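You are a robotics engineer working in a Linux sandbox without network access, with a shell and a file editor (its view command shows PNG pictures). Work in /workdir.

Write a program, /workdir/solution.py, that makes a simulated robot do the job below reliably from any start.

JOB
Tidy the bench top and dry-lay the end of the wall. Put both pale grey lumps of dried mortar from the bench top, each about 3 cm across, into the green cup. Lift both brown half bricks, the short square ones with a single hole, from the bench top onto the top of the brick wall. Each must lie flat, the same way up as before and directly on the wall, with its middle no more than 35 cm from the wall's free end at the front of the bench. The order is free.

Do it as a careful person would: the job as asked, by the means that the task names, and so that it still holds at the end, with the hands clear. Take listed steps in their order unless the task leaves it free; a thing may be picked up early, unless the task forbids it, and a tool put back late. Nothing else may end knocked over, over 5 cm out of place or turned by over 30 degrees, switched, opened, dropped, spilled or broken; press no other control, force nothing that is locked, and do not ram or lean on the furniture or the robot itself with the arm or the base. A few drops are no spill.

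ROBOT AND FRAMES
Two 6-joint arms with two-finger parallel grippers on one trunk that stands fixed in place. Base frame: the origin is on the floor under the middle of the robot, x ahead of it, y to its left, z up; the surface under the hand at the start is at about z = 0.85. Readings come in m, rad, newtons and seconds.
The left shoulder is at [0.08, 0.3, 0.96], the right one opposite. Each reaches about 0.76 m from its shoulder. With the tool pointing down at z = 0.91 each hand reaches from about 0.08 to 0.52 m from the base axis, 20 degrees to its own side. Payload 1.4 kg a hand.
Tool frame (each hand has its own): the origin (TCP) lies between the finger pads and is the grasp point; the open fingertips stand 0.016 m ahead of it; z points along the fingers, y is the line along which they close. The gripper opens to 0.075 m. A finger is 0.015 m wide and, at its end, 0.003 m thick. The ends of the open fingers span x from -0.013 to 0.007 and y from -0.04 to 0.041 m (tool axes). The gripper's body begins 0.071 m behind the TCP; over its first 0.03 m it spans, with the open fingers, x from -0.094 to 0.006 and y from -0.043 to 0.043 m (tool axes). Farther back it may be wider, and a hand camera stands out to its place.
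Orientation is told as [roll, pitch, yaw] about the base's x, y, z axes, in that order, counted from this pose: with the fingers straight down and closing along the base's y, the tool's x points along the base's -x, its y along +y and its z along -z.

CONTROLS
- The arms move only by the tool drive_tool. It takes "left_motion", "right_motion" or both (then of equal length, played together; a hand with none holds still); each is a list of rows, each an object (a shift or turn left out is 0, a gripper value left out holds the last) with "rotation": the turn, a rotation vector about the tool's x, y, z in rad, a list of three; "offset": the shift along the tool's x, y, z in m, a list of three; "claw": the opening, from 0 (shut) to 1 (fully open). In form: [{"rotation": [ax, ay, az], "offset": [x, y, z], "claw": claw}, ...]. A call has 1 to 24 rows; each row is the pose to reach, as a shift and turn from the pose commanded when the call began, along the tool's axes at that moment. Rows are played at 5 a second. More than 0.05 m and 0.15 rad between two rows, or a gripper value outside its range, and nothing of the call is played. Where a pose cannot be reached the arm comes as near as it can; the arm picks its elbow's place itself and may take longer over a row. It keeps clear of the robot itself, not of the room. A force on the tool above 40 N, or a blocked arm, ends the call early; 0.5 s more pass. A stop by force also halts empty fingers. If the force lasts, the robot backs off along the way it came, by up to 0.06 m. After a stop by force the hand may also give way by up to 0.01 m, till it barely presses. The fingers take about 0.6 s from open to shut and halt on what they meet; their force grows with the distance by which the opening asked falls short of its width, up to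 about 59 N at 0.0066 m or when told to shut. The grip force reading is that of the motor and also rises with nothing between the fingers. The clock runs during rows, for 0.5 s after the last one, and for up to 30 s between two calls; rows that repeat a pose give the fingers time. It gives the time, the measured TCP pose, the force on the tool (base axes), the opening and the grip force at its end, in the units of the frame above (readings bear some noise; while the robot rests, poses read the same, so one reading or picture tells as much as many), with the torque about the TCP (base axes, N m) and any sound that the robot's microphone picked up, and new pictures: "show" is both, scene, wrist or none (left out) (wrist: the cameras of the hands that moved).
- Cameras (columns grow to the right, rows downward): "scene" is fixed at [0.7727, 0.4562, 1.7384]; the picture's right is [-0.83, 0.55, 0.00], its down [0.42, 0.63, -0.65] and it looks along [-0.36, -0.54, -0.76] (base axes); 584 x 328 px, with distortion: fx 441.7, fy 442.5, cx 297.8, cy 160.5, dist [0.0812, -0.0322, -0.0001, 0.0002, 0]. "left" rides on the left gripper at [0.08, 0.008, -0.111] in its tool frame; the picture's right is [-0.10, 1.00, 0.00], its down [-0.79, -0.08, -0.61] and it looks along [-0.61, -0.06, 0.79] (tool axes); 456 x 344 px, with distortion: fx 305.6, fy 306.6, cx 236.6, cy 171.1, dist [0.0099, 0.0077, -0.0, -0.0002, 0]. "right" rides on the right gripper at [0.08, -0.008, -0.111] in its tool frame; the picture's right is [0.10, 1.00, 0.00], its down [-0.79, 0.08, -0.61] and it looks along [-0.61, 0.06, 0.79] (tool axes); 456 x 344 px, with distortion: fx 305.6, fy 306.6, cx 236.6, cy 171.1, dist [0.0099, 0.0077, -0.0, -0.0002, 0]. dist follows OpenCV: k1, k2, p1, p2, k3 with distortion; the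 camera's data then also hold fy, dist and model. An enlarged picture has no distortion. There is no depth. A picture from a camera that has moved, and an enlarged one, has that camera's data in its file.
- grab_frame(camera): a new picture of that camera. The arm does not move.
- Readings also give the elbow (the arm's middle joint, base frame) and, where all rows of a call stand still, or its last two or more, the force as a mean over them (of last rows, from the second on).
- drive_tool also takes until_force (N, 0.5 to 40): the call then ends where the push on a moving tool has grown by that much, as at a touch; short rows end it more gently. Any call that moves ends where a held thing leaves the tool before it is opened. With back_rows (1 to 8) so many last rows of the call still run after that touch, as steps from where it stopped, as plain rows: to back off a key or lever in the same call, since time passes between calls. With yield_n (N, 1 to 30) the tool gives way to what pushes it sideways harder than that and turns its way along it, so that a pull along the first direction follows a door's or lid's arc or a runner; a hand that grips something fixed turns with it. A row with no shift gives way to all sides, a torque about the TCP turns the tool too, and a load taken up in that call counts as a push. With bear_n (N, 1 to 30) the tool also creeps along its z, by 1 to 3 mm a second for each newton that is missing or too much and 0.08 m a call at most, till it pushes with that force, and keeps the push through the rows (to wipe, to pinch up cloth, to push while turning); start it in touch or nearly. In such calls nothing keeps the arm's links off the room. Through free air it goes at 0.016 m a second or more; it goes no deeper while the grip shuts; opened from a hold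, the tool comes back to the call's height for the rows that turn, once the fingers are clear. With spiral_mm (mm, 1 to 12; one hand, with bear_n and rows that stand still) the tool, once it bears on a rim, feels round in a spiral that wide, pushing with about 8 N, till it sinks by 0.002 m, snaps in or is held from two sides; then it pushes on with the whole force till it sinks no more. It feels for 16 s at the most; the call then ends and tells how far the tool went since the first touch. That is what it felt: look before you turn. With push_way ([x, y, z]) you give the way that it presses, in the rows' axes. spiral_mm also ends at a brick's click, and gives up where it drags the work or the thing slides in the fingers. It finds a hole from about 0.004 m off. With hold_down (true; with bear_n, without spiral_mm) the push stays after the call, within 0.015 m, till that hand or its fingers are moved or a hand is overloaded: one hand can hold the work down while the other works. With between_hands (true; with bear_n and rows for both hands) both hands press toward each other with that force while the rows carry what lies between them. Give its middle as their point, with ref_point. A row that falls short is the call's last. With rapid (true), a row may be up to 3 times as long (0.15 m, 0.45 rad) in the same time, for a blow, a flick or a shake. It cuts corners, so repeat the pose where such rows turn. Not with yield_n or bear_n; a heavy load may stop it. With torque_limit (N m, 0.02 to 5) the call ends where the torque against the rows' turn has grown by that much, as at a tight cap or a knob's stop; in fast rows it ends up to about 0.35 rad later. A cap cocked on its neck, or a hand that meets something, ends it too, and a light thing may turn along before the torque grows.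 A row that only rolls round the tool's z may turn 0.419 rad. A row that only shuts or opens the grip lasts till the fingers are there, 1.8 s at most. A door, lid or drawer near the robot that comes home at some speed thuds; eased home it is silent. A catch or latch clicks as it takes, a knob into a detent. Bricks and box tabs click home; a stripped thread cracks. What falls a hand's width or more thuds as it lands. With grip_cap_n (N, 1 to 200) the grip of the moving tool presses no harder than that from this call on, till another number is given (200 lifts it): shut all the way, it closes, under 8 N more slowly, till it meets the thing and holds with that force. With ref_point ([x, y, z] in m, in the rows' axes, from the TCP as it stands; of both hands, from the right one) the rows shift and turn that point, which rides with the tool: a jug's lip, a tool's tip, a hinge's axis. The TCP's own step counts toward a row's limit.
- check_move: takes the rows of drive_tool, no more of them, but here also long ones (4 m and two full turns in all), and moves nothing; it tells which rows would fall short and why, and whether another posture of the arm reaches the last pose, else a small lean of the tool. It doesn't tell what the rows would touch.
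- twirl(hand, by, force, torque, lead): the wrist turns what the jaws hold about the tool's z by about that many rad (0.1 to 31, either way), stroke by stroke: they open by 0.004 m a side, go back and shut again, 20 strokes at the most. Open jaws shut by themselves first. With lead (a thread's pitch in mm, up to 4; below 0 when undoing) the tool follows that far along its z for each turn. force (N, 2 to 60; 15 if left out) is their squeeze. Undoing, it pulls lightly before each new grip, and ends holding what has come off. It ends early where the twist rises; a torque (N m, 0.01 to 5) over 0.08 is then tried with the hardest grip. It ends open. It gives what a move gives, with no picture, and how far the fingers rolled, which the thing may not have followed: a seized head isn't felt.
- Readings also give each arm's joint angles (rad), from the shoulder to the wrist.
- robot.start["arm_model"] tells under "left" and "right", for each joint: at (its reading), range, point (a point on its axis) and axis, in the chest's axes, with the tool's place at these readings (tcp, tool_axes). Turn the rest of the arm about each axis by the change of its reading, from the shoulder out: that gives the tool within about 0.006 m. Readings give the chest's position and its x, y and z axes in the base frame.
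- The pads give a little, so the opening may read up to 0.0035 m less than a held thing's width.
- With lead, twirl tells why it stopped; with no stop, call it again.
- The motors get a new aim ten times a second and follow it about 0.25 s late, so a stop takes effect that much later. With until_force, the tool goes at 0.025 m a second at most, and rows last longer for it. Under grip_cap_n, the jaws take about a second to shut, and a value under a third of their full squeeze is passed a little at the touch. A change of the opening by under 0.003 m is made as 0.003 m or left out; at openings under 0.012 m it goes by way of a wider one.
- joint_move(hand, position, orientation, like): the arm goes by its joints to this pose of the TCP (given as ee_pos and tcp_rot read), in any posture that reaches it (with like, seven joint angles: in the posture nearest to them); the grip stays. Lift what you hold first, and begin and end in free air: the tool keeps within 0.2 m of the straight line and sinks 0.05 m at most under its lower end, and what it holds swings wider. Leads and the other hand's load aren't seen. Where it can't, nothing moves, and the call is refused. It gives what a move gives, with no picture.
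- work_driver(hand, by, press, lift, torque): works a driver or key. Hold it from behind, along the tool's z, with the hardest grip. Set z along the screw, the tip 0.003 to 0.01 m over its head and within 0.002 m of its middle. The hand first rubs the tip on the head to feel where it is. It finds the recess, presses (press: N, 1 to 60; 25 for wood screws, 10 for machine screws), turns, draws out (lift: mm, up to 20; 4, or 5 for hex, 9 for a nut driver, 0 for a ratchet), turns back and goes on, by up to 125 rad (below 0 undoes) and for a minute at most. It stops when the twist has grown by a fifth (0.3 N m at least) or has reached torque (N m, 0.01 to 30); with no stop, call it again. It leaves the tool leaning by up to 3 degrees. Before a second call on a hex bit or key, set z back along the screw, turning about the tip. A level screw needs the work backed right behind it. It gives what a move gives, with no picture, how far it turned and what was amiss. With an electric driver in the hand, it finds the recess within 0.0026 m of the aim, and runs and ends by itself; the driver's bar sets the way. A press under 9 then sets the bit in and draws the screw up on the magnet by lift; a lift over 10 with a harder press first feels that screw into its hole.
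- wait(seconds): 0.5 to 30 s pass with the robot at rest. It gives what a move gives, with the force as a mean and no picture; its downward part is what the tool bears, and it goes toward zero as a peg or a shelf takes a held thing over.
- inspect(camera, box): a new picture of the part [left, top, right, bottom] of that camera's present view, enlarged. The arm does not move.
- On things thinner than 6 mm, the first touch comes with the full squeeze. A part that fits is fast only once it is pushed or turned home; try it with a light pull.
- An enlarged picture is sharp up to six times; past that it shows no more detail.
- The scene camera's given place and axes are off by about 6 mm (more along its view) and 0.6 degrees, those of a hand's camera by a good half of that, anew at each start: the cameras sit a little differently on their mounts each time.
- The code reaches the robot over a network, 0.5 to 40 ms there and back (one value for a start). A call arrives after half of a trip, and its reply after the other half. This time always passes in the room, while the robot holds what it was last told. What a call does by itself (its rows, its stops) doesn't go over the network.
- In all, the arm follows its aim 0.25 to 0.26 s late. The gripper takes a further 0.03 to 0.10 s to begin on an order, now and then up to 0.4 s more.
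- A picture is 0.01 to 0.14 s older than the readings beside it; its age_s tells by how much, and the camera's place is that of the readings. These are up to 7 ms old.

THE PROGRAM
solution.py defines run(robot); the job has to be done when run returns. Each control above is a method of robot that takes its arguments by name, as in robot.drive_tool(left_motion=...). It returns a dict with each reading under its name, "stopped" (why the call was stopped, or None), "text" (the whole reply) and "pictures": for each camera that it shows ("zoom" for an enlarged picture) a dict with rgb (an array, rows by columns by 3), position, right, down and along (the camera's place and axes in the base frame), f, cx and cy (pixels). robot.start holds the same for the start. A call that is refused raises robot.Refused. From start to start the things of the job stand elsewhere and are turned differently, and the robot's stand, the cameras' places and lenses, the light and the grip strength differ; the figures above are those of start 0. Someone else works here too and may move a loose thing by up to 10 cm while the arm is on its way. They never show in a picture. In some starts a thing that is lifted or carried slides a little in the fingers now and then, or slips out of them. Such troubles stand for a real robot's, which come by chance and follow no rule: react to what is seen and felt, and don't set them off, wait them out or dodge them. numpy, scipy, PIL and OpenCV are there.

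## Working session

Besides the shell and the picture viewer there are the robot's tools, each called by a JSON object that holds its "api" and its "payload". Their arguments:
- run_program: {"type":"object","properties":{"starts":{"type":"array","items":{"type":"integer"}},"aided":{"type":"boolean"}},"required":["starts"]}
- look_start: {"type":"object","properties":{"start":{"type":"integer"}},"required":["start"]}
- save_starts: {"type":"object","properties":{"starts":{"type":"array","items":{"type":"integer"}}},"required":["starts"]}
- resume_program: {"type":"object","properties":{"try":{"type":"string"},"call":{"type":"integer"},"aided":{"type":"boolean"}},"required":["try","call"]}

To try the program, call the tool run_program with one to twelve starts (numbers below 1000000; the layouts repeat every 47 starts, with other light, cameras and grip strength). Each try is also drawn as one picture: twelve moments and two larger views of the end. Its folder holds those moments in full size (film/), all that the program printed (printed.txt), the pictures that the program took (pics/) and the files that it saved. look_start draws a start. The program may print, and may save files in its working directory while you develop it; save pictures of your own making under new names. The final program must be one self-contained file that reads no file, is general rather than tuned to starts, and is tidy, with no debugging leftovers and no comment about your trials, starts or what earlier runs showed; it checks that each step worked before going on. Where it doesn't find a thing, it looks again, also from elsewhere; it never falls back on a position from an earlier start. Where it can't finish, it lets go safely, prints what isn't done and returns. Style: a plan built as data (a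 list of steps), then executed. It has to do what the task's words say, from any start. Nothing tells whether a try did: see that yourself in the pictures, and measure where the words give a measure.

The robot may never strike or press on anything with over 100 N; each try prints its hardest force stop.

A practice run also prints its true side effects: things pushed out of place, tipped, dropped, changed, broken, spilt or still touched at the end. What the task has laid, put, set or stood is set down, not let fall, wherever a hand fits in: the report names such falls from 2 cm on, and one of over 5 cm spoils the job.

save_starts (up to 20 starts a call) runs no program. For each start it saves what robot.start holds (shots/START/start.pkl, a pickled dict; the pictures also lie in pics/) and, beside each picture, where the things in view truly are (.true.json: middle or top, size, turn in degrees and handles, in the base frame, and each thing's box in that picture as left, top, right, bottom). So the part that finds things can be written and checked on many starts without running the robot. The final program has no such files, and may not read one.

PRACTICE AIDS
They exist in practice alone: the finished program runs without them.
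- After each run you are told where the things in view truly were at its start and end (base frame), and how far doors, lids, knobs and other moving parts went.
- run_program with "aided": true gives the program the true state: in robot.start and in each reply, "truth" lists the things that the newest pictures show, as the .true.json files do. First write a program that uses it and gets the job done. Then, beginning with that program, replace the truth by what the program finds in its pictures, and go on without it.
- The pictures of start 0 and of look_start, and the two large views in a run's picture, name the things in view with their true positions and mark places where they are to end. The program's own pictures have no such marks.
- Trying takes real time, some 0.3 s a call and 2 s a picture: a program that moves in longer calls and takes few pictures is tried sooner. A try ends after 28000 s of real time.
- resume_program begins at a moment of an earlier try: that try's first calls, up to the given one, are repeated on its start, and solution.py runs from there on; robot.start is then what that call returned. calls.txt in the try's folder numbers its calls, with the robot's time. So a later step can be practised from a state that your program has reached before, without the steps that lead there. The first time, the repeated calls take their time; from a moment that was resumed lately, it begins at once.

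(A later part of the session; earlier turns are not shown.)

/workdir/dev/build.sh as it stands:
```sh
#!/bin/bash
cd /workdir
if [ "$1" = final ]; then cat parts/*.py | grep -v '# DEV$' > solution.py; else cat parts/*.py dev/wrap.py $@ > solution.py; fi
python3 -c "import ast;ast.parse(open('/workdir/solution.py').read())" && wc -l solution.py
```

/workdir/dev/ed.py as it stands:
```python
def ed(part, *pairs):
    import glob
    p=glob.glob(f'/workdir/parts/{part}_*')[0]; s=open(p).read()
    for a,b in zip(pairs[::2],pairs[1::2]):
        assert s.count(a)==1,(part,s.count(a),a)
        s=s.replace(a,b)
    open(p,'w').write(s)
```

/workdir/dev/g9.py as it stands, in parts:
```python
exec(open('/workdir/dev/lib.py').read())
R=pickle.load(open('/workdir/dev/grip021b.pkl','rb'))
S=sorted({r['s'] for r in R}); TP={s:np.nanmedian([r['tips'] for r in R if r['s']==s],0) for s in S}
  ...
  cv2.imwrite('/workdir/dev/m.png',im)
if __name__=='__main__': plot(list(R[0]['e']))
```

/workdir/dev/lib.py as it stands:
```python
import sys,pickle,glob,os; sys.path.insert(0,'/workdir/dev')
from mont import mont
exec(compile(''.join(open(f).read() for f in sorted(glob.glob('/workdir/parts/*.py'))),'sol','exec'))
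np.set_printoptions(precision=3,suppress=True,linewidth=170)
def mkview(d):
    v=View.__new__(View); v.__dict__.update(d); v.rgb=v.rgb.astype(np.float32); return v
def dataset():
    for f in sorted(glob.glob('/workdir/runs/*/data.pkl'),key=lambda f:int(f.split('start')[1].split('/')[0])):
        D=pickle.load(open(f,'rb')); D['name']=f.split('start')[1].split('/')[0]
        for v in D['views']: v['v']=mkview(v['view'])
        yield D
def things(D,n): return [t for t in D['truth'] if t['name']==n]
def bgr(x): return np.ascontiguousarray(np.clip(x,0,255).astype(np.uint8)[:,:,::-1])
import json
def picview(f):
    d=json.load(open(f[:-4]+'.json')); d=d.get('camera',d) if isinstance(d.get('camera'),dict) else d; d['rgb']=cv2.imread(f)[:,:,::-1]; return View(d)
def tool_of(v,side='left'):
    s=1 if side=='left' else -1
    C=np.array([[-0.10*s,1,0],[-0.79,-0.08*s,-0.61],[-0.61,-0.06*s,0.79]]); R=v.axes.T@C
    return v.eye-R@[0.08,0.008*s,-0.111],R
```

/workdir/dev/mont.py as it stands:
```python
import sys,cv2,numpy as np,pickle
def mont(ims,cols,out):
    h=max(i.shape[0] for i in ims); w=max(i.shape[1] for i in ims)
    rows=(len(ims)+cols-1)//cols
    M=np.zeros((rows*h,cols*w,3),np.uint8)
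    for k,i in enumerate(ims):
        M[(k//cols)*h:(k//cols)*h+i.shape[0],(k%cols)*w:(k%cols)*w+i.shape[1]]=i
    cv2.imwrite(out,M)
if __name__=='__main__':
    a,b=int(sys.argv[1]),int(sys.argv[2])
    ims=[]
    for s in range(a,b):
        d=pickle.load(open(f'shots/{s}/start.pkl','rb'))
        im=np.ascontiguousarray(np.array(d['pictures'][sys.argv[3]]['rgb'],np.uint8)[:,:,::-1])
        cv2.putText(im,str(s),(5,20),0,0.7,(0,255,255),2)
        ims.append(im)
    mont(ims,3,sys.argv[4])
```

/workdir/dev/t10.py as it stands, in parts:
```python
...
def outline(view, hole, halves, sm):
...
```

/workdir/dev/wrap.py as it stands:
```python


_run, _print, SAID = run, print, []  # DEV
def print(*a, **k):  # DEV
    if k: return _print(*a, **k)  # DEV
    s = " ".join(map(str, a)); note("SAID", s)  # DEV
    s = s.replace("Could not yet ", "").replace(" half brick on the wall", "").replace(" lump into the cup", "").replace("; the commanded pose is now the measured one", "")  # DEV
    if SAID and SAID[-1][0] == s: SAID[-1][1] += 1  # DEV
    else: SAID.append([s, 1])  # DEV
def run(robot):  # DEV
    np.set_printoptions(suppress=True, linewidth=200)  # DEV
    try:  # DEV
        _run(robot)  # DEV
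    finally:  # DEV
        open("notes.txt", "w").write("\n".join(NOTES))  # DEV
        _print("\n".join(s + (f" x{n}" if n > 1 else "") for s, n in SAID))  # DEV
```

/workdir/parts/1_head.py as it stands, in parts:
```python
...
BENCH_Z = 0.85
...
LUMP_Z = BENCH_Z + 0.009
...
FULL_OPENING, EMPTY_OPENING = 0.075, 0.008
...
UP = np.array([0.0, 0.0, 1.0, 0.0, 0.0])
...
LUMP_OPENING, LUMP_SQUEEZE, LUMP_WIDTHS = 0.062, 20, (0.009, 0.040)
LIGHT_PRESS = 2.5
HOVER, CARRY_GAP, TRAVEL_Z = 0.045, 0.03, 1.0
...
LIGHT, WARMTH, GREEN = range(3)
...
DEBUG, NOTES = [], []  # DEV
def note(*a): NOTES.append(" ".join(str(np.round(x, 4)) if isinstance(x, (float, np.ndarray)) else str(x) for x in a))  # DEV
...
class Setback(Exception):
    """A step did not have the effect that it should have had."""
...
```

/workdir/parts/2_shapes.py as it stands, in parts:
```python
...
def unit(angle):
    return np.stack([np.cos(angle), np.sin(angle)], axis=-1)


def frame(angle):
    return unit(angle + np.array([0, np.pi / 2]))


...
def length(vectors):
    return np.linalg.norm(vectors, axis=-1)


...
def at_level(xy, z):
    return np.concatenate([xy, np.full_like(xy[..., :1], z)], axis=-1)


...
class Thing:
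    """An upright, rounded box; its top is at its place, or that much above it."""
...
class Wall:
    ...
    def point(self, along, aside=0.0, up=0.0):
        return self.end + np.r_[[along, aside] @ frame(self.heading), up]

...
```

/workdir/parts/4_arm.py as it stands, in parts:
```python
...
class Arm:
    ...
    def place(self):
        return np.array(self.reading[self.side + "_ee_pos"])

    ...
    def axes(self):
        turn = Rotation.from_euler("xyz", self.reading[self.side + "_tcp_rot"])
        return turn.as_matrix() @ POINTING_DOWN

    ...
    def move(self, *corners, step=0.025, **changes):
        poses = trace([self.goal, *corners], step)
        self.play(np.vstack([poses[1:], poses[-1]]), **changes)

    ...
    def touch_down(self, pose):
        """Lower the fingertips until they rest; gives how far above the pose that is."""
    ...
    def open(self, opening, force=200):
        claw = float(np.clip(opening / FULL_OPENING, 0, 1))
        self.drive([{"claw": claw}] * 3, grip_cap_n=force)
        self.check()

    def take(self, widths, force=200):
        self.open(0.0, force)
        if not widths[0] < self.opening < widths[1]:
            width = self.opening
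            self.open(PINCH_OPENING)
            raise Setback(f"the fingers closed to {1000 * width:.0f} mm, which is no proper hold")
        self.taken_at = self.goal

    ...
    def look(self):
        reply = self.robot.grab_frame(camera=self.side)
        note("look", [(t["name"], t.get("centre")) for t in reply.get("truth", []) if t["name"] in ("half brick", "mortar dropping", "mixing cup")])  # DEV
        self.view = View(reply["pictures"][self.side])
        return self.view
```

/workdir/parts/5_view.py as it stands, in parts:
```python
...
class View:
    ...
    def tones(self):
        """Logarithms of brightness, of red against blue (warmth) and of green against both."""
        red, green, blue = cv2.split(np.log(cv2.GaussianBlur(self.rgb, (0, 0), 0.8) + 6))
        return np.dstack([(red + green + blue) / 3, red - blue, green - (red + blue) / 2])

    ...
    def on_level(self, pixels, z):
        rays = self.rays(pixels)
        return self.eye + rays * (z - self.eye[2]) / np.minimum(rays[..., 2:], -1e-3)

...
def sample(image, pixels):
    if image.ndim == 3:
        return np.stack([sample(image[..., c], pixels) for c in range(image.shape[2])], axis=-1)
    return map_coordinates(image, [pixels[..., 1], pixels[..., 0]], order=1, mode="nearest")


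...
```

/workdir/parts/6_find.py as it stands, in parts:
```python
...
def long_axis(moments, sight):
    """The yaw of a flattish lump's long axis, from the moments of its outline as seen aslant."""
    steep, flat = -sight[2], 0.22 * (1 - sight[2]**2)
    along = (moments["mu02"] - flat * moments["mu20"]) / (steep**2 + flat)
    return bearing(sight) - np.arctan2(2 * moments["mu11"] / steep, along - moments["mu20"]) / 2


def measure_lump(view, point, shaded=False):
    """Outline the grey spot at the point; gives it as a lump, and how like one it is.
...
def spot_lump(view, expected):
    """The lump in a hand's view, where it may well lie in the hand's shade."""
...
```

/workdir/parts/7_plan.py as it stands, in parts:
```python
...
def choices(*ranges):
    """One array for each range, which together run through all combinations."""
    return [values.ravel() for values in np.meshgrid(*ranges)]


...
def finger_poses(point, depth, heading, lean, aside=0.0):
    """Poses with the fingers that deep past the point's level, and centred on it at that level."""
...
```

View /workdir/dev/m.png

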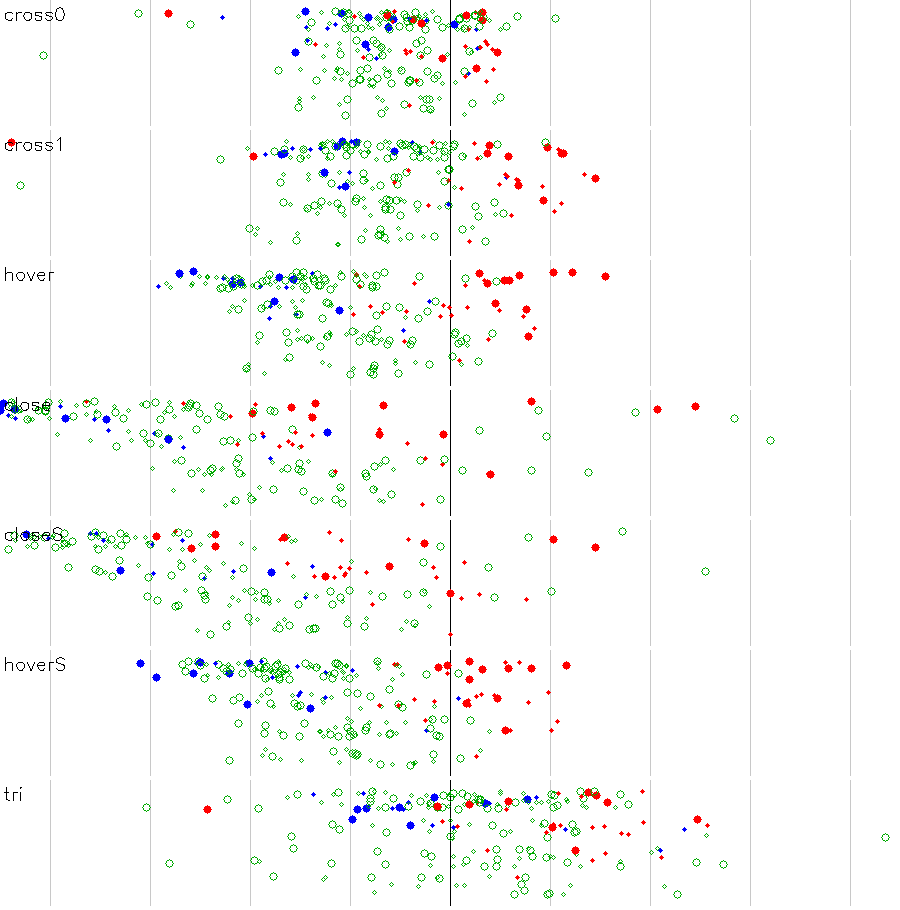

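```bash
cd /workdir && cat > dev/g10.py <<'EOF'
__name__='x'; exec(open('/workdir/dev/g9.py').read())
for r in sorted(R,key=lambda r:r['e']['hover']):
    if r['c']<0 or (r['c']>0 and r['e']['hover']<-2):
        d=r['dbg']; print(r['s'],r['size'],'l',r['lean'],'F',r['F'],'P',r['press'],r['out'],r['d'],'hov %.1f cl %.1f'%(r['e']['hover'],r['e']['close']),f"seen {d[0]*1e3:.0f}", len(d)>3 and f"w {d[3]*1e3:.0f}", round(r.get('w1',0)*1e3))
from scipy.optimize import minimize
def fit(keys,rs):
    X=np.array([[1]+[f(r) for f in keys] for r in rs]); y=np.array([r['c']>0 for r in rs])
    def nll(b):
        p=0.01+0.97/(1+np.exp(-X@b)); return -(y*np.log(p)+(1-y)*np.log(1-p)).sum()+1e-3*b@b
    o=minimize(nll,np.zeros(X.shape[1])); return round(o.fun,1),(o.x/o.x[1]).round(2),round(1/o.x[1],2)
H=lambda r:r['e']['hover']; C=lambda r:np.clip(r['e']['close'],-25,0); L=lambda r:r['lean']-.5; Z=lambda r:np.sign(r['size']-.03); U=lambda r:(r['mid'][2]-LUMP_Z)*1e3; L2=lambda r:(r['lean']-.5)**2
for n in ('H','HL','HLZ','HLZC','HLZU','HLC'): print(n,fit([globals()[k] for k in n],R))
ok=[r for r in R if r['c']==0]
for lo in range(-14,3,2):
    for ls in ((.3,.45),(.6,.75)):
        a=[r['dbg'][3]/r['dbg'][0] if len(r['dbg'])>3 else 0 for r in R if lo<=r['e']['hover']<lo+2 and r['lean'] in ls]; n=sum(r['c']==0 for r in R if lo<=r['e']['hover']<lo+2 and r['lean'] in ls)
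        print(f'{lo:4d} {ls} ok {n}/{len(a)} ratio',np.percentile(a or [0],[20,50]).round(2),end='   |')
    print()
EOF
python3 dev/g10.py
```

```text
1 0.027 l 0.75 F 7.0 P 1.5 lift [-11.  -4.] hov -14.6 cl -28.4 seen 24 w 18 0
60 0.027 l 0.75 F 20.0 P 4.0 lift [-17. -11.] hov -13.6 cl -24.9 seen 24 w 18 0
10 0.034 l 0.75 F 12.0 P 1.5 lift [-12.  -4.] hov -13.5 cl -24.3 seen 28 w 17 0
0 0.034 l 0.75 F 7.0 P 4.0 empty [-17.  -8.] hov -12.8 cl -22.3 seen 29 False 0
25 0.027 l 0.75 F 12.0 P 4.0 empty [-15.   5.] hov -11.3 cl -21.7 seen 26 False 0
10 0.034 l 0.75 F 7.0 P 1.5 lift [-18. -10.] hov -10.9 cl -22.5 seen 26 w 16 0
21 0.027 l 0.75 F 20.0 P 1.5 pop [-10.   3.] hov -10.9 cl -19.5 seen 27 False 0
10 0.034 l 0.75 F 7.0 P 4.0 lift [-13.  -8.] hov -10.5 cl -21.8 seen 27 w 24 0
60 0.027 l 0.75 F 20.0 P 4.0 lift [-18. -14.] hov -9.5 cl -22.8 seen 24 w 19 0
14 0.027 l 0.6 F 12.0 P 4.0 empty [-12.  -5.] hov -9.0 cl -17.1 seen 26 False 0
0 0.027 l 0.6 F 7.0 P 1.5 lift [-20. -20.] hov -9.0 cl -14.8 seen 22 w 16 0
26 0.034 l 0.6 F 7.0 P 4.0 lift [ -6. -33.] hov -8.8 cl -14.1 seen 30 w 29 0
0 0.034 l 0.75 F 12.0 P 4.0 lift [-15.   1.] hov -8.5 cl -19.2 seen 30 w 21 0
0 0.027 l 0.75 F 20.0 P 1.5 late [-29.   6.] hov -8.2 cl -22.1 seen 22 w 20 20
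0 0.034 l 0.75 F 7.0 P 4.0 lift [-11.   4.] hov -7.8 cl -17.2 seen 29 w 22 0
1 0.027 l 0.6 F 7.0 P 4.0 empty [-11.  -5.] hov -7.7 cl -13.3 seen 27 False 0
1 0.027 l 0.75 F 7.0 P 4.0 lift [-15.  -0.] hov -6.9 cl -17.8 seen 28 w 15 0
3 0.034 l 0.6 F 7.0 P 4.0 lift [-6.  4.] hov -5.5 cl -6.1 seen 28 w 26 0
19 0.027 l 0.6 F 20.0 P 4.0 lift [1. 0.] hov -4.8 cl -9.4 seen 22 w 21 0
19 0.027 l 0.75 F 12.0 P 4.0 lift [ 3. -7.] hov -4.7 cl -18.2 seen 22 w 21 0
19 0.027 l 0.75 F 20.0 P 1.5 empty [17.  3.] hov -4.5 cl -13.3 seen 23 False 0
60 0.027 l 0.6 F 20.0 P 1.5 lift [ 4. -8.] hov -4.0 cl -8.5 seen 26 w 20 0
10 0.027 l 0.6 F 7.0 P 1.5 empty [18. -1.] hov -3.4 cl -10.6 seen 25 False 0
1 0.027 l 0.45 F 12.0 P 4.0 late [-15.  47.] hov -2.3 cl -9.0 seen 21 w 22 22
21 0.027 l 0.45 F 12.0 P 4.0 lift [ 3. -1.] hov -2.3 cl -5.7 seen 21 w 20 0
25 0.027 l 0.6 F 7.0 P 4.0 lift [20. 29.] hov -2.2 cl -8.1 seen 21 w 20 0
14 0.027 l 0.6 F 12.0 P 1.5 lift [-1.  1.] hov -1.0 cl -9.3 seen 22 w 20 0
H (np.float64(46.5), array([-0.43,  1.  ]), np.float64(1.67))
HL (np.float64(41.8), array([-0.85,  1.  ,  9.67]), np.float64(1.48))
HLZ (np.float64(27.3), array([-0.77,  1.  ,  9.43, -2.36]), np.float64(0.96))
HLZC (np.float64(27.1), array([-0.38,  1.  , 12.43, -2.78,  0.11]), np.float64(1.05))
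HLZU (np.float64(23.0), array([-0.99,  1.  ,  6.93, -2.81, -0.24]), np.float64(0.84))
HLC (np.float64(39.8), array([-1.59,  1.  ,  3.3 , -0.24]), np.float64(0.99))
 -14 (0.3, 0.45) ok 0/0 ratio [0. 0.]   | -14 (0.6, 0.75) ok 8/11 ratio [0.76 0.87]   |
 -12 (0.3, 0.45) ok 3/3 ratio [0.94 0.94]   | -12 (0.6, 0.75) ok 20/24 ratio [0.88 0.91]   |
 -10 (0.3, 0.45) ok 7/7 ratio [0.89 0.91]   | -10 (0.6, 0.75) ok 14/20 ratio [0.77 0.89]   |
  -8 (0.3, 0.45) ok 12/12 ratio [0.91 0.93]   |  -8 (0.6, 0.75) ok 29/32 ratio [0.81 0.91]   |
  -6 (0.3, 0.45) ok 9/9 ratio [0.93 0.95]   |  -6 (0.6, 0.75) ok 12/16 ratio [0.93 0.95]   |
  -4 (0.3, 0.45) ok 16/18 ratio [0.9  0.93]   |  -4 (0.6, 0.75) ok 10/13 ratio [0.89 0.92]   |
  -2 (0.3, 0.45) ok 4/4 ratio [0.93 0.94]   |  -2 (0.6, 0.75) ok 4/9 ratio [0.51 0.89]   |
   0 (0.3, 0.45) ok 9/11 ratio [0.   0.91]   |   0 (0.6, 0.75) ok 1/7 ratio [0. 0.]   |
   2 (0.3, 0.45) ok 1/3 ratio [0.33 0.82]   |   2 (0.6, 0.75) ok 1/8 ratio [0.   0.27]   |
```

```bash
cd /workdir && grep -n -B7 "40 N\|force" runs/021_start0/notes.txt | cut -c1-190 | head -20; cat dev/ed.py; cat > dev/g11.py <<'EOF'
__name__='x'; exec(open('/workdir/dev/g10.py').read().split('for r in sorted')[0]); exec('from scipy'+open('/workdir/dev/g10.py').read().split('from scipy')[1].split('for n in')[0])
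for r in R:
    v=picview(r['hover']); measure_lump(v,v.on_level(r['pxH'],r['mid'][2])); o=DEBUG[-1][2]; r['eq']=2*np.sqrt(length(np.cross(o-o.mean(0),np.roll(o,1,0)-o.mean(0)).sum(0))/2/np.pi)
for s in (.027,.034): print(np.percentile([r['eq']*1e3 for r in R if r['size']==s],[0,5,50,95,100]),np.percentile([r['wH']*1e3 for r in R if r['size']==s],[0,5,50,95,100]))
E=lambda r:r['eq']*1e3-25; W=lambda r:r['wH']*1e3-26
for n in ('HLE','HLW','HLEU','HLWU'): print(n,fit([globals()[k] for k in n],R))
EOF
python3 dev/g11.py
```

```text
524-spotted [ 0.5225 -0.1278  0.859 ] -0.2525 mapped [ 0.504 -0.114  0.859]
525-    left 3 goal [ 0.5163 -0.1267  0.9108 -0.1763  0.75  ] miss [-5.  3.  6. 10. 16.] w 0.062 F [-2.7, 3.3, -0.1]  
526-    left 2 goal [ 0.5163 -0.1267  0.9108 -0.1763  0.75  ] miss [-4.  5. -3. -2. -4.] w 0.062 F [-1.9, 1.0, 0.7]  
527-    left 2 goal [ 0.5163 -0.1267  0.9108 -0.1763  0.75  ] miss [-4.  5. -3. -2. -4.] w 0.062 F [-2.1, 0.7, 0.3]  
528-    left 2 goal [ 0.5163 -0.1267  0.9108 -0.1763  0.75  ] miss [-4.  3. -2.  0. -1.] w 0.062 F [-3.4, 3.0, -0.2]  
529-look [('mortar dropping', [0.504, -0.114, 0.86]), ('mixing cup', [0.512, 0.122, 0.893]), ('mortar dropping', [0.453, 0.013, 0.858]), ('half brick', [0.557, -0.311, 0.878]), ('half brick'
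530-spotted [ 0.5217 -0.1263  0.859 ] -0.2115 mapped [ 0.504 -0.114  0.859]
531:    left 6 goal [ 0.5155 -0.1252  0.8738 -0.1763  0.75  ] miss [ -0.  -1.   3.  -7. -14.] w 0.062 F [2.8, -3.3, 0.8] stopped in row 6 (left hand): the force on the tool passed its limit 
def ed(part, *pairs):
    import glob
    p=glob.glob(f'/workdir/parts/{part}_*')[0]; s=open(p).read()
    for a,b in zip(pairs[::2],pairs[1::2]):
        assert s.count(a)==1,(part,s.count(a),a)
        s=s.replace(a,b)
    open(p,'w').write(s)
[17.925 18.365 19.583 20.876 22.189] [18.9   19.866 22.298 26.486 27.88 ]
[19.738 22.526 24.757 26.98  29.982] [19.401 24.35  26.934 31.448 36.255]
HLE (np.float64(28.6), array([-2.57,  1.  ,  7.25, -0.75]), np.float64(0.99))
HLW (np.float64(35.4), array([-1.4 ,  1.  , 11.13, -0.47]), np.float64(1.17))
HLEU (np.float64(25.9), array([-2.77,  1.  ,  6.54, -0.79, -0.19]), np.float64(1.03))
HLWU (np.float64(32.2), array([-1.47,  1.  , 10.36, -0.49, -0.22]), np.float64(1.26))
```

```bash
cd /workdir && cat > dev/e1.py <<'EOF'
from ed import ed
ed(5,'''def scene_mosaic(robot):''','''def mount_error(view, place, axes, opening):
    """How far a hand's camera sits from its given place (tool axes), by where it sees the fingers.

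    Each edge point of the dark fingertips is listed with the way out of the finger.
    """
    edges = [((0.006, 0.0015, 0.016), (0.6, 0, 0.8))] * 4
    for back in np.linspace(0.001, 0.016, 6):
        edges += [((0.006, 0.003 + 0.33 * back, 0.016 - back), (0, 1.4, 0)),
                  ((0.006 - back, 0, 0.016), (0, -1, 0))]
    points, ways = np.array(edges).swapaxes(0, 1)
    probes = points + [0, opening / 2, 0] + np.multiply.outer([0.0008, -0.0008], ways)
    probes = np.hstack([probes, probes * [1, -1, 1]])
    across, along = np.linspace(-0.008, 0.008, 41), np.linspace(-0.006, 0.006, 5)
    errors = Rotation.from_euler("y", -0.53).apply(np.transpose(choices(across, across, along)))
    pixels = view.pixels(place + (probes - errors[:, None, None]) @ axes.T)
    outside, inside = sample(view.tones[..., LIGHT], pixels).swapaxes(0, 1)
    return errors[np.tanh(2 * (outside - inside)).mean(axis=1).argmax()]


def scene_mosaic(robot):''')
EOF
cd dev && python3 e1.py && cd .. && cat > dev/g12.py <<'EOF'
exec(open('/workdir/dev/lib.py').read())
from multiprocessing import Pool
import time
R=pickle.load(open('/workdir/dev/grip021b.pkl','rb'))
def ortho(v):
    p,M=tool_of(v); M=Rotation.from_matrix(M).as_matrix(); return v.eye-M@[0.08,0.008,-0.111],M
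def work(r):
    v=picview(r['hover']); return mount_error(v,*ortho(v),0.062)
if __name__=='__main__':
    t=time.time(); work(R[0]); print(time.time()-t)
    E=np.array(Pool(8).map(work,R)); Q=Rotation.from_euler('y',.53); ims=[]
    for s in sorted({r['s'] for r in R}):
        m=[r['s']==s for r in R]; e=Q.apply(E[m])*1e3; r=R[m.index(True)]
        v=picview(f'/workdir/runs/021_start{s}/pics/000_left.png')
        print(s,np.median(e,0),e.std(0).round(1),'start',Q.apply(mount_error(v,*ortho(v),0.075))*1e3,'tips',(np.nanmedian([r['tips'] for r in R if r['s']==s],0).mean(0)*.48).round(1))
        v=picview(r['hover']); p,M=ortho(v); v.eye=v.eye+M@np.median(E[m],0); im=cv2.resize(bgr(v.rgb*1.6),None,fx=4,fy=4,interpolation=cv2.INTER_CUBIC)
        for sd in (-1,1):
            for b in np.linspace(0,.016,6):
                for q in ((0.006,sd*(.034+.33*b),.016-b),(0.006-b,sd*.031,.016)): cv2.circle(im,tuple((4*v.pixels(p+M@q)+2).astype(int)),1,(0,255,0),-1)
        ims.append(im[440:680,560:1340])
    cv2.imwrite('/workdir/dev/m.png',np.vstack(ims[:2]+ims[6:7]))
EOF
OMP_NUM_THREADS=1 python3 dev/g12.py
```

```text
0.06802225112915039
0 [ 2.4 -0.4 -3. ] [0.2 0.3 1.5] start [ 2.  -0.4 -3. ] tips [0.9 1.2]
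1 [1.6 1.2 0. ] [0.2 0.1 1. ] start [1.6 1.2 0. ] tips [-1.1  1. ]
10 [ 2.4  1.6 -3. ] [0.8 0.4 2.7] start [ 2.  2. -0.] tips [-1.8  1.7]
14 [-0.8 -2.4 -3. ] [0.2 0.4 2.2] start [-0.8 -2.4 -3. ] tips [ 2.6 -1.6]
19 [-0.8  0.   3. ] [0.1 0.1 1. ] start [-0.8  0.   3. ] tips [-0.1 -1.9]
21 [ 3.2 -1.2  0. ] [0.2 0.3 1. ] start [ 2.8 -1.6 -0. ] tips [1.6 2.2]
25 [-2.4  3.2  0. ] [0.2 0.2 1.7] start [-8.  -6.8 -3. ] tips [-3.4 -3.1]
26 [-0.4  1.8 -1.5] [0.  0.4 2.2] start [ 7.6 -6.8  3. ] tips [-1.9 -0.9]
3 [ 1.2  1.2 -3. ] [0.2 0.7 2.6] start [-0.8 -0.4  6. ] tips [-0.6  0.3]
60 [ 3.6  3.2 -3. ] [0.9 0.2 2.4] start [-8.  -7.6 -6. ] tips [-2.8  3.2]
```

View /workdir/dev/m.png

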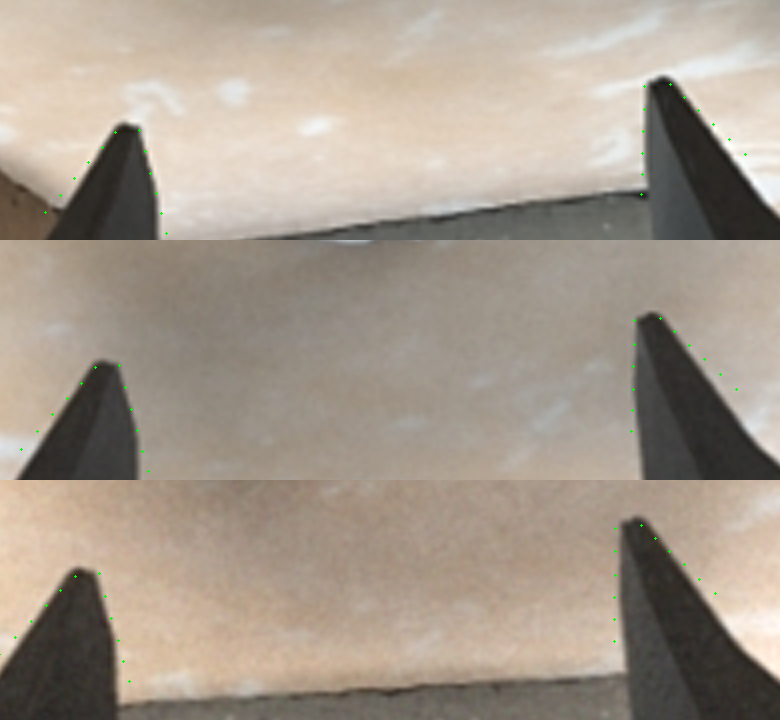

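```bash
cd /workdir && cat > dev/e2.py <<'EOF'
from ed import ed
import re
s=open('/workdir/parts/5_view.py').read()
a=s.index('def mount_error'); b=s.index('def scene_mosaic')
s=s[:a]+'''MOUNT_ERRORS = Rotation.from_euler("y", -0.53).apply(
    np.mgrid[-0.008:0.008:49j, -0.008:0.008:41j, -0.004:0.004:5j].reshape(3, -1).T)


def fingertip_fit(view, place, axes, opening):
    """For each possible error in a hand camera's place, how well the dark fingertips bear it out."""
    edges = [((0.006, 0.0015, 0.016), (0.6, 0, 0.8))] * 6
    for back in np.linspace(0.001, 0.016, 6):
        edges += [((0.006, 0.003 + 0.15 * back, 0.016 - back), (0, 1.4, 0)),
                  ((0.006 - back / 2, 0, 0.016), (0, -1, 0))]
    points, outward = np.array(edges).swapaxes(0, 1)
    probes = points + [0, opening / 2, 0] + np.multiply.outer([0.0008, -0.0008], outward)
    probes = np.hstack([probes, probes * [1, -1, 1]])
    pixels = view.pixels(place + (probes - MOUNT_ERRORS[:, None, None]) @ axes.T)
    outside, inside = np.exp(sample(view.tones[..., LIGHT], pixels)).swapaxes(0, 1)
    return np.tanh((outside - inside) / 60).mean(axis=1) * (inside.mean(axis=1) < 90)


'''+s[b:]
open('/workdir/parts/5_view.py','w').write(s)
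EOF
cd dev && python3 e2.py && cd .. && sed -i 's/^import time/import time\nmount_error=lambda *a:MOUNT_ERRORS[fingertip_fit(*a).argmax()]/' dev/g12.py && OMP_NUM_THREADS=1 python3 dev/g12.py
```

```text
0.07370686531066895
0 [ 1.667 -0.8   -2.   ] [0.1 0.4 1.7] start [ 1.667 -0.4   -2.   ] tips [0.9 1.2]
1 [1.  1.2 0. ] [0.1 0.  1. ] start [1.  1.2 0. ] tips [-1.1  1. ]
10 [1.667 1.6   0.   ] [0.1 0.2 1.2] start [1.667 2.    0.   ] tips [-1.8  1.7]
14 [-1.333 -2.8   -0.   ] [0.1 0.3 1.5] start [-1.667 -2.8   -2.   ] tips [ 2.6 -1.6]
19 [-1.667  0.     4.   ] [0.2 0.2 0.8] start [-1.667  0.     4.   ] tips [-0.1 -1.9]
21 [ 2.333 -1.6    2.   ] [0.1 0.3 1. ] start [ 2.333 -1.6    2.   ] tips [1.6 2.2]
25 [-3.   2.8  4. ] [0.1 0.1 1. ] start [-8.  -7.2 -2. ] tips [-3.4 -3.1]
26 [-1.   1.6  0. ] [0.  0.  0.7] start [-8. -6.  2.] tips [-1.9 -0.9]
3 [ 0.333  0.8   -2.   ] [0.1 0.4 1.9] start [-7.667  2.8    4.   ] tips [-0.6  0.3]
60 [ 3.333  3.2   -0.   ] [0.1 0.1 0.8] start [-8. -8. -4.] tips [-2.8  3.2]
```

View /workdir/dev/m.png

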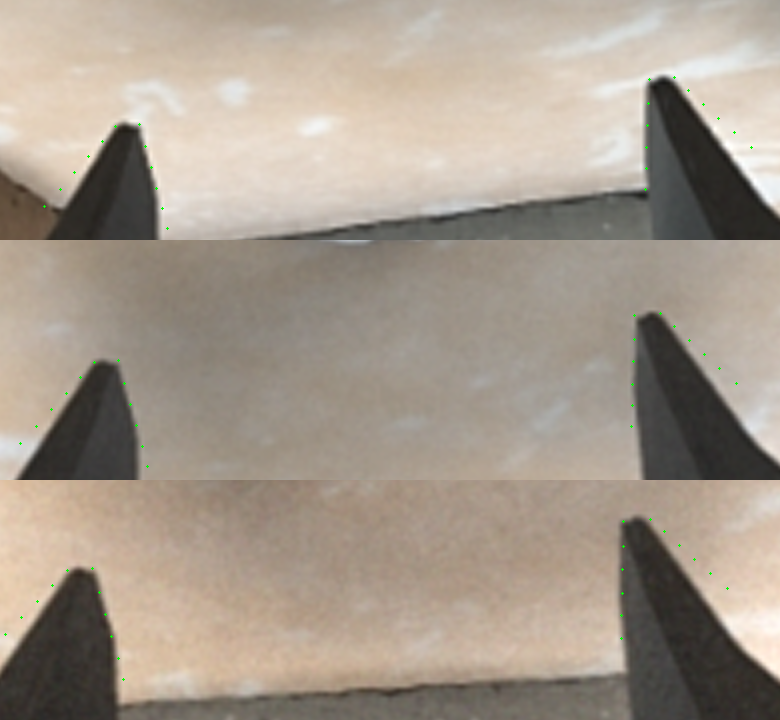

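```bash
cd /workdir && (cd dev; python3 -c "
from ed import ed
ed(5,' * (inside.mean(axis=1) < 90)','')") && cat > dev/g13.py <<'EOF'
exec(open('/workdir/dev/lib.py').read())
from multiprocessing import Pool
R=pickle.load(open('/workdir/dev/grip021b.pkl','rb'))
def ortho(v,side):
    p,M=tool_of(v,side); M=Rotation.from_matrix(M).as_matrix(); return v.eye-M@[0.08,0.008*(1 if side=='left' else -1),-0.111],M
def work(a):
    v=picview(a[0]); f=fingertip_fit(v,*ortho(v,a[2]),a[1]); return np.r_[f.max(),Rotation.from_euler('y',.53).apply(MOUNT_ERRORS[f.argmax()])*1e3]
if __name__=='__main__':
    P=Pool(8); E=np.array(P.map(work,[(r['hover'],.062,'left') for r in R])); print(np.percentile(E[:,0],[0,2,10,50,100]))
    E=np.array(P.map(work,[(f,.075,s) for s in ('left','right') for f in glob.glob(f'/workdir/shots/*/pics/*_{s}.png')])); E=E[np.argsort(E[:,0])]; print(len(E)); print(E[:26].round(2).tolist()); g=E[E[:,0]>.45]; print(g.mean(0),g.std(0),abs(g).max(0))
EOF
OMP_NUM_THREADS=1 python3 dev/g13.py
```

```text
[0.393 0.41  0.466 0.709 0.948]
80
[[0.03, 2.0, 3.6, -4.0], [0.08, 8.0, -7.2, 4.0], [0.15, 3.0, 2.8, 2.0], [0.16, -0.67, 3.2, -0.0], [0.16, 5.33, 4.0, 4.0], [0.17, 7.67, 8.0, -0.0], [0.19, -3.33, 2.8, -4.0], [0.19, 4.0, 2.4, 4.0], [0.19, -2.0, -4.8, -4.0], [0.19, -7.67, 2.8, 4.0], [0.19, -4.0, -6.0, 4.0], [0.2, -6.67, -3.2, -4.0], [0.2, -8.0, -8.0, -4.0], [0.2, -8.0, -8.0, -4.0], [0.22, -8.0, -7.2, 4.0], [0.23, 1.33, -2.4, -0.0], [0.23, -7.33, 3.6, 4.0], [0.23, -8.0, 3.2, 4.0], [0.23, -2.33, 3.2, -2.0], [0.24, -8.0, -7.2, -2.0], [0.25, -8.0, -4.0, 0.0], [0.25, 1.33, 1.2, 4.0], [0.25, -8.0, -6.0, 2.0], [0.25, -7.33, -7.6, -2.0], [0.26, -3.33, -8.0, -4.0], [0.27, -0.0, 7.6, 4.0]]
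[ 0.651  0.725 -0.071  1.471] [0.111 2.095 2.048 2.291] [0.847 5.    6.    4.   ]
```

```bash
cd /workdir && cp -r parts dev/parts_021 && cat > dev/e3.py <<'EOF'
from ed import ed
def cut(part,a,b,new=''):
    import glob
    p=glob.glob(f'/workdir/parts/{part}_*')[0]; s=open(p).read(); i=s.index(a); j=s.index(b,i); open(p,'w').write(s[:i]+new+s[j:])
cut(5,'MOUNT_ERRORS =','def fingertip_fit')
ed(5,'    return np.tanh((outside - inside) / 60).mean(axis=1)','    return np.clip(np.tanh((outside - inside) / 60).mean(axis=1) - 0.33, 0, None)')
ed(1,'''
CAMERA_MOUNT, CAMERA_SLANT = np.array([0.08, 0.0, -0.111]), 0.66
''','''CAMERA_MOUNT, CAMERA_SLANT = np.array([0.08, 0.0, -0.111]), 0.66
MOUNT_ERRORS = Rotation.from_euler("y", -0.53).apply(
    np.mgrid[-0.008:0.008:49j, -0.008:0.008:41j, -0.004:0.004:5j].reshape(3, -1).T)
''','Sight = namedtuple("Sight", "eye point")\n','',
'LUMP_OPENING, LUMP_SQUEEZE, LUMP_WIDTHS = 0.062, 20, (0.009, 0.040)\nLIGHT_PRESS = 2.5','LUMP_OPENING, LUMP_SQUEEZE, LIGHT_PRESS = 0.062, 14, 1.8')
ed(4,'''        self.load, self.taken_at, self.view = 0.0, None, None
''','''        self.load, self.taken_at, self.view = 0.0, None, None
        self.mount_evidence = -length(MOUNT_ERRORS)
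''','''    def look(self):
''','''    def look(self):
        """A view from the hand's camera, whose place is checked against the open fingers."""
''','''        return self.view
''','''        if self.opening > 0.045:
            self.mount_evidence += fingertip_fit(self.view, self.place, self.axes, self.opening)
        self.view.eye += self.axes @ MOUNT_ERRORS[self.mount_evidence.argmax()]
        note("mount", MOUNT_ERRORS[self.mount_evidence.argmax()], self.mount_evidence.max())  # DEV
        return self.view
''','''        self.move(pose + 0.008 * UP, step=0.008)
        heights = [np.inf, self.place[2]]
        for _ in range(9):''','''        self.move(pose + 0.012 * UP, step=0.006)
        heights = [np.inf, self.place[2]]
        for _ in range(10):''')
cut(6,'def crossing','def spot_cup')
ed(6,'''    lump = Thing(view.on_level(view.pixels(point + shift @ plane), point[2]),
                 long_axis(moments, sight), radius=np.ptp(outline[:, 0]) / 2, above=LUMP_Z - BENCH_Z)
''','''    middle = view.on_level(view.pixels(point + shift @ plane), point[2] - LUMP_RISE + size / 3)
    lump = Thing(at_level(middle[:2], point[2]), long_axis(moments, sight),
                 radius=np.ptp(outline[:, 0]) / 2, above=LUMP_RISE)
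''')
ed(1,'LUMP_Z = BENCH_Z + 0.009\n','LUMP_RISE = 0.009\nLUMP_Z = BENCH_Z + LUMP_RISE\n')
ed(7,'at_level(0.002 * unit(heading), 0)\n    poses = finger_poses(middle, LUMP_Z - BENCH_Z,','at_level(0.003 * unit(heading), 0)\n    poses = finger_poses(middle, LUMP_RISE,',
'spots + [0, 0, LUMP_Z - BENCH_Z], LUMP_Z - BENCH_Z,','spots + [0, 0, LUMP_RISE], LUMP_RISE,')
cut(8,'        for tolerance in (0.0025','    def pass_lump_on','''        for tolerance in (0.002, 0.0025, 0.003, 0.01):
            level = lump.place[2] + arm.touch_down(pose - drift)
            drift[:2] += arm.place[:2] - pose[:2]
            lump = replace(lump, place=arm.view.on_level(arm.view.pixels(lump.place), level))
            pose = offset + np.r_[lump.place, 0, 0]
            note("close", level - LUMP_Z, lump.place, (pose[:3] - arm.place) * 1000)  # DEV
            if level > LUMP_Z + 0.02:
                raise Setback("the hand came to rest above the bench")
            if length(frame(pose[3]) @ (pose[:2] - arm.place[:2]) * [1, 0.5]) < tolerance:
                break
            arm.move(arm.pose + 0.02 * UP, pose + HOVER * UP, step=0.01, load=0.0, trim=trim)
            lump = spot_lump(arm.look(), lump)
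        else:
            raise Setback("the fingers do not come down beside the lump")
        self.dbg = 2 * lump.radius, frame(pose[3]) @ (arm.place - pose[:3])[:2], arm.place  # DEV
        arm.take((0.77 * 2 * lump.radius, 0.04), LUMP_SQUEEZE)
        self.dbg += arm.opening, arm.place  # DEV
        arm.move(pose + HOVER * UP, step=0.01, load=0.0)

''')
ed(8,'if width < LUMP_WIDTHS[0]:','if width < EMPTY_OPENING:')
EOF
cd dev && python3 e3.py && cd .. && sed -i '$ s/.*/SEED=1; COUNTS=(14,12); LEANS=[0.45,0.6,0.75]; FW=[0.0015,0.003,0.0045]; FORCES=[14]; PRESS=[1.8]/' dev/exp_grip3.py && dev/build.sh dev/exp_grip3.py
```

```text
1413 solution.py
```

{"api": "run_program", "payload": {"starts": [19,25,0,10,60,14], "aided": true}}

```text
start 19: the program ran to its end; ended at 1033 s after 842 calls; force stops 0; side effects: none; picture: runs/022_start19/film.png
truly, at the start (base frame, m): mortar dropping middle [0.449, -0.006, 0.86], turned 86.0 degrees; mixing cup middle [0.511, 0.281, 0.893], turned 102.0 degrees; mortar dropping middle [0.492, 0.14, 0.858], turned -88.0 degrees; half brick middle [0.505, -0.197, 0.878], turned -74.0 degrees; brick wall top top [0.5, -0.391, 0.894], turned -90.0 degrees; half brick middle [0.553, -0.037, 0.878], turned 27.0 degrees; mortared block middle [0.718, 0.335, 0.887], turned -88.0 degrees; concrete block middle [0.718, 0.08, 0.878], turned -87.0 degrees
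truly, at the end (base frame, m): mortar dropping middle [0.473, -0.021, 0.86], turned 6.0 degrees; mixing cup middle [0.511, 0.281, 0.893], turned 102.0 degrees; mortar dropping middle [0.499, 0.137, 0.858], turned 9.0 degrees; half brick middle [0.505, -0.197, 0.878], turned -74.0 degrees; brick wall top top [0.5, -0.391, 0.894], turned -90.0 degrees; half brick middle [0.553, -0.037, 0.878], turned 27.0 degrees

start 25: the program ran to its end; ended at 857 s after 640 calls; force stops 0; side effects: none; picture: runs/022_start25/film.png
truly, at the start (base frame, m): mortar dropping middle [0.487, -0.068, 0.86], turned 22.0 degrees; mixing cup middle [0.552, 0.325, 0.893], turned -92.0 degrees; mortar dropping middle [0.576, 0.106, 0.858], turned -108.0 degrees; half brick middle [0.655, -0.196, 0.878], turned -53.0 degrees; brick wall top top [0.65, -0.391, 0.894], turned -90.0 degrees; half brick middle [0.603, -0.041, 0.878], turned -107.0 degrees; mortared block middle [0.739, 0.335, 0.887], turned -88.0 degrees; concrete block middle [0.739, 0.08, 0.878], turned -87.0 degrees; face brick middle [0.739, 0.59, 0.878], turned -94.0 degrees
truly, at the end (base frame, m): mortar dropping middle [0.483, -0.075, 0.86], turned -30.0 degrees; mixing cup middle [0.552, 0.325, 0.893], turned -92.0 degrees; mortar dropping middle [0.579, 0.099, 0.858], turned -12.0 degrees; half brick middle [0.655, -0.196, 0.878], turned -53.0 degrees; brick wall top top [0.65, -0.391, 0.894], turned -90.0 degrees; half brick middle [0.563, 0.031, 0.878], turned -99.0 degrees

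start 0: the program ran to its end; ended at 1282 s after 1035 calls; force stops 0; side effects: none; picture: runs/022_start0/film.png
truly, at the start (base frame, m): mortar dropping middle [0.504, -0.114, 0.86], turned -133.0 degrees; mixing cup middle [0.512, 0.122, 0.893], turned -149.0 degrees; mortar dropping middle [0.452, 0.011, 0.858], turned -155.0 degrees; half brick middle [0.557, -0.311, 0.878], turned -81.0 degrees; brick wall top top [0.5, -0.491, 0.894], turned -90.0 degrees; half brick middle [0.596, -0.13, 0.878], turned -90.0 degrees; mortared block middle [0.711, 0.235, 0.887], turned -88.0 degrees; face brick middle [0.711, 0.49, 0.878], turned -94.0 degrees; concrete block middle [0.711, -0.02, 0.878], turned -87.0 degrees
truly, at the end (base frame, m): mortar dropping middle [0.508, -0.111, 0.86], turned -179.0 degrees; mixing cup middle [0.512, 0.122, 0.893], turned -149.0 degrees; mortar dropping middle [0.451, 0.015, 0.858], turned 171.0 degrees; half brick middle [0.557, -0.311, 0.878], turned -81.0 degrees; brick wall top top [0.5, -0.491, 0.894], turned -90.0 degrees; half brick middle [0.596, -0.13, 0.878], turned -90.0 degrees

start 10: the program ran to its end; ended at 1264 s after 995 calls; force stops 0; side effects: none; picture: runs/022_start10/film.png
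truly, at the start (base frame, m): mortar dropping middle [0.412, -0.026, 0.86], turned 149.0 degrees; mixing cup middle [0.424, 0.192, 0.893], turned 2.0 degrees; mortar dropping middle [0.46, -0.032, 0.858], turned -91.0 degrees; half brick middle [0.433, -0.297, 0.878], turned 5.0 degrees; brick wall top top [0.5, -0.491, 0.894], turned -90.0 degrees; half brick middle [0.44, -0.14, 0.878], turned 4.0 degrees; mortared block middle [0.665, 0.197, 0.887], turned -88.0 degrees; concrete block middle [0.665, -0.058, 0.878], turned -87.0 degrees
truly, at the end (base frame, m): mortar dropping middle [0.424, -0.021, 0.86], turned 145.0 degrees; mixing cup middle [0.424, 0.192, 0.893], turned 2.0 degrees; mortar dropping middle [0.473, -0.038, 0.858], turned -32.0 degrees; half brick middle [0.433, -0.297, 0.878], turned 5.0 degrees; brick wall top top [0.5, -0.491, 0.894], turned -90.0 degrees; half brick middle [0.44, -0.14, 0.878], turned 4.0 degrees

start 60: the program ran to its end; ended at 1073 s after 846 calls; force stops 0; side effects: none; picture: runs/022_start60/film.png
truly, at the start (base frame, m): mortar dropping middle [0.515, -0.053, 0.86], turned 156.0 degrees; mixing cup middle [0.563, 0.242, 0.893], turned 36.0 degrees; mortar dropping middle [0.59, 0.078, 0.858], turned 47.0 degrees; half brick middle [0.598, -0.189, 0.878], turned -158.0 degrees; brick wall top top [0.65, -0.391, 0.894], turned -90.0 degrees; half brick middle [0.6, -0.03, 0.878], turned -90.0 degrees; mortared block middle [0.715, 0.335, 0.887], turned -88.0 degrees; concrete block middle [0.715, 0.08, 0.878], turned -87.0 degrees; face brick middle [0.715, 0.59, 0.878], turned -94.0 degrees
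truly, at the end (base frame, m): mortar dropping middle [0.515, -0.059, 0.86], turned 157.0 degrees; mixing cup middle [0.563, 0.242, 0.893], turned 36.0 degrees; mortar dropping middle [0.593, 0.079, 0.858], turned 7.0 degrees; half brick middle [0.598, -0.189, 0.878], turned -158.0 degrees; brick wall top top [0.65, -0.391, 0.894], turned -90.0 degrees; half brick middle [0.6, -0.03, 0.878], turned -90.0 degrees

start 14: the program ran to its end; ended at 1173 s after 918 calls; force stops 0; side effects: none; picture: runs/022_start14/film.png
truly, at the start (base frame, m): mortar dropping middle [0.379, 0.116, 0.86], turned -99.0 degrees; mixing cup middle [0.555, 0.288, 0.893], turned 79.0 degrees; mortar dropping middle [0.456, 0.028, 0.858], turned -141.0 degrees; half brick middle [0.466, -0.231, 0.878], turned -173.0 degrees; brick wall top top [0.5, -0.441, 0.894], turned -90.0 degrees; half brick middle [0.521, -0.083, 0.878], turned -7.0 degrees; mortared block middle [0.709, 0.285, 0.887], turned -88.0 degrees; face brick middle [0.709, 0.54, 0.878], turned -94.0 degrees; concrete block middle [0.709, 0.03, 0.878], turned -87.0 degrees
truly, at the end (base frame, m): mortar dropping middle [0.377, 0.094, 0.859], turned -174.0 degrees; mixing cup middle [0.555, 0.288, 0.893], turned 79.0 degrees; mortar dropping middle [0.466, 0.033, 0.858], turned 158.0 degrees; half brick middle [0.466, -0.231, 0.878], turned -173.0 degrees; brick wall top top [0.5, -0.441, 0.894], turned -90.0 degrees; half brick middle [0.521, -0.083, 0.878], turned -7.0 degrees
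```

```bash
cd /workdir && python3 dev/g5.py 022 | cut -c1-400
```

```text
lean {0.45: {'ok': 27, 'lift': 3, 'pop': 1, 'empty': 1}, 0.6: {'ok': 43, 'late': 1, 'other': 1, 'empty': 1}, 0.75: {'ok': 70, 'pop': 2, 'empty': 4, 'other': 2}}
fw {0.0015: {'ok': 45, 'pop': 2, 'empty': 3, 'lift': 1, 'late': 1}, 0.003: {'ok': 42, 'lift': 2, 'other': 2, 'empty': 2, 'pop': 1}, 0.0045: {'ok': 53, 'other': 1, 'empty': 1}}
F {14.0: {'ok': 140, 'pop': 3, 'empty': 6, 'lift': 3, 'late': 1, 'other': 3}}
press {1.8: {'ok': 140, 'pop': 3, 'empty': 6, 'lift': 3, 'late': 1, 'other': 3}}
size {0.027: {'ok': 76, 'pop': 2, 'empty': 4, 'lift': 1, 'late': 1}, 0.034: {'ok': 64, 'lift': 2, 'other': 3, 'empty': 2, 'pop': 1}}
s {'0': {'ok': 26}, '10': {'ok': 25, 'pop': 1}, '14': {'ok': 24, 'empty': 1, 'lift': 1}, '19': {'lift': 2, 'ok': 18, 'empty': 2, 'late': 1, 'pop': 1, 'other': 2}, '25': {'empty': 3, 'ok': 21, 'other': 1, 'pop': 1}, '60': {'ok': 26}}
landings {0: {'other': 3}, 1: {'lift': 1, 'ok': 29, 'pop': 1, 'empty': 4}, 2: {'ok': 59, 'empty': 2, 'lift': 2, 'late': 1}, 3: {'ok': 43, 'pop': 1}, 4: {'ok': 9, 'pop': 1}}
10 0.027 lean 0.75 fw 0.0015 F 14.0 P 1.8 pop [21. -3.] seen 25 err [-2. -3.] False 
14 0.027 lean 0.75 fw 0.0015 F 14.0 P 1.8 empty [13. -8.] seen 20 err [-2. -0.] False 
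14 0.034 lean 0.45 fw 0.0015 F 14.0 P 1.8 lift [ 21. -28.] seen 31 err [ 1. -2.] w 32 slide [-0. -0.] 
19 0.027 lean 0.45 fw 0.003 F 14.0 P 1.8 lift [-1. -5.] seen 25 err [0. 1.] w 26 slide [-1. -2.] 
19 0.027 lean 0.75 fw 0.0015 F 14.0 P 1.8 empty [16.  7.] seen 26 err [-2. -1.] False 
19 0.027 lean 0.6 fw 0.0015 F 14.0 P 1.8 late [50.  7.] seen 20 err [-1. -3.] w 19 slide [-1. -1.] 
19 0.027 lean 0.45 fw 0.0015 F 14.0 P 1.8 pop [15.  0.] seen 23 err [0. 1.] False 
19 0.034 lean 0.6 fw 0.0045 F 14.0 P 1.8 other [0. 0.] None None the hand's camera does not show the lump
19 0.034 lean 0.75 fw 0.003 F 14.0 P 1.8 other [0. 0.] None None the hand's camera does not show the lump
19 0.034 lean 0.45 fw 0.003 F 14.0 P 1.8 lift [9. 5.] seen 29 err [-1. -2.] w 23 slide [-1.  2.] 
19 0.034 lean 0.45 fw 0.003 F 14.0 P 1.8 empty [17. -3.] seen 28 err [-1. -1.] False 
25 0.027 lean 0.6 fw 0.0015 F 14.0 P 1.8 empty [11.  3.] seen 25 err [-1.  2.] False 
25 0.027 lean 0.75 fw 0.0045 F 14.0 P 1.8 empty [-13.   4.] seen 23 err [2. 0.] False 
25 0.034 lean 0.75 fw 0.003 F 14.0 P 1.8 other [0. 0.] None None the hand's camera does not show the lump
25 0.034 lean 0.75 fw 0.003 F 14.0 P 1.8 pop [22. -5.] seen 39 err [-4.  3.] False 
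25 0.034 lean 0.75 fw 0.003 F 14.0 P 1.8 empty [ 0. -6.] seen 39 err [ 0. -2.] False 
0.027 seen w w2 ratio creep slide
[[ 18.6  19.5  20.6  22.2  23.1  25.4  26.6]
 [ 17.5  18.4  19.4  21.3  21.8  24.6  26.8]
 [ 17.5  18.4  19.2  21.3  21.8  24.6  26.8]
 [ 78.   86.4  92.2  95.   98.4 101.9 102.4]
 [  0.    0.    0.    0.    0.    0.3   0.6]
 [ -3.1  -2.2  -1.6  -1.   -0.7   0.    0.3]
 [ -4.6  -3.7  -1.6  -0.9   0.    2.1   2.5]]
0.034 seen w w2 ratio creep slide
[[ 24.8  25.3  26.1  28.   30.3  32.   33. ]
 [ 21.9  22.6  24.   25.2  26.7  29.8  31.2]
 [ 20.4  21.3  23.8  24.6  25.5  28.1  29.8]
 [ 77.2  82.6  88.3  91.1  93.8  98.2 101.2]
 [  0.    0.    0.    0.5   1.5   4.    4.4]
 [ -2.6  -2.   -1.5  -0.9  -0.6   0.3   2.7]
 [ -2.2  -1.9  -0.9  -0.2   0.4   1.3   2.3]]
```

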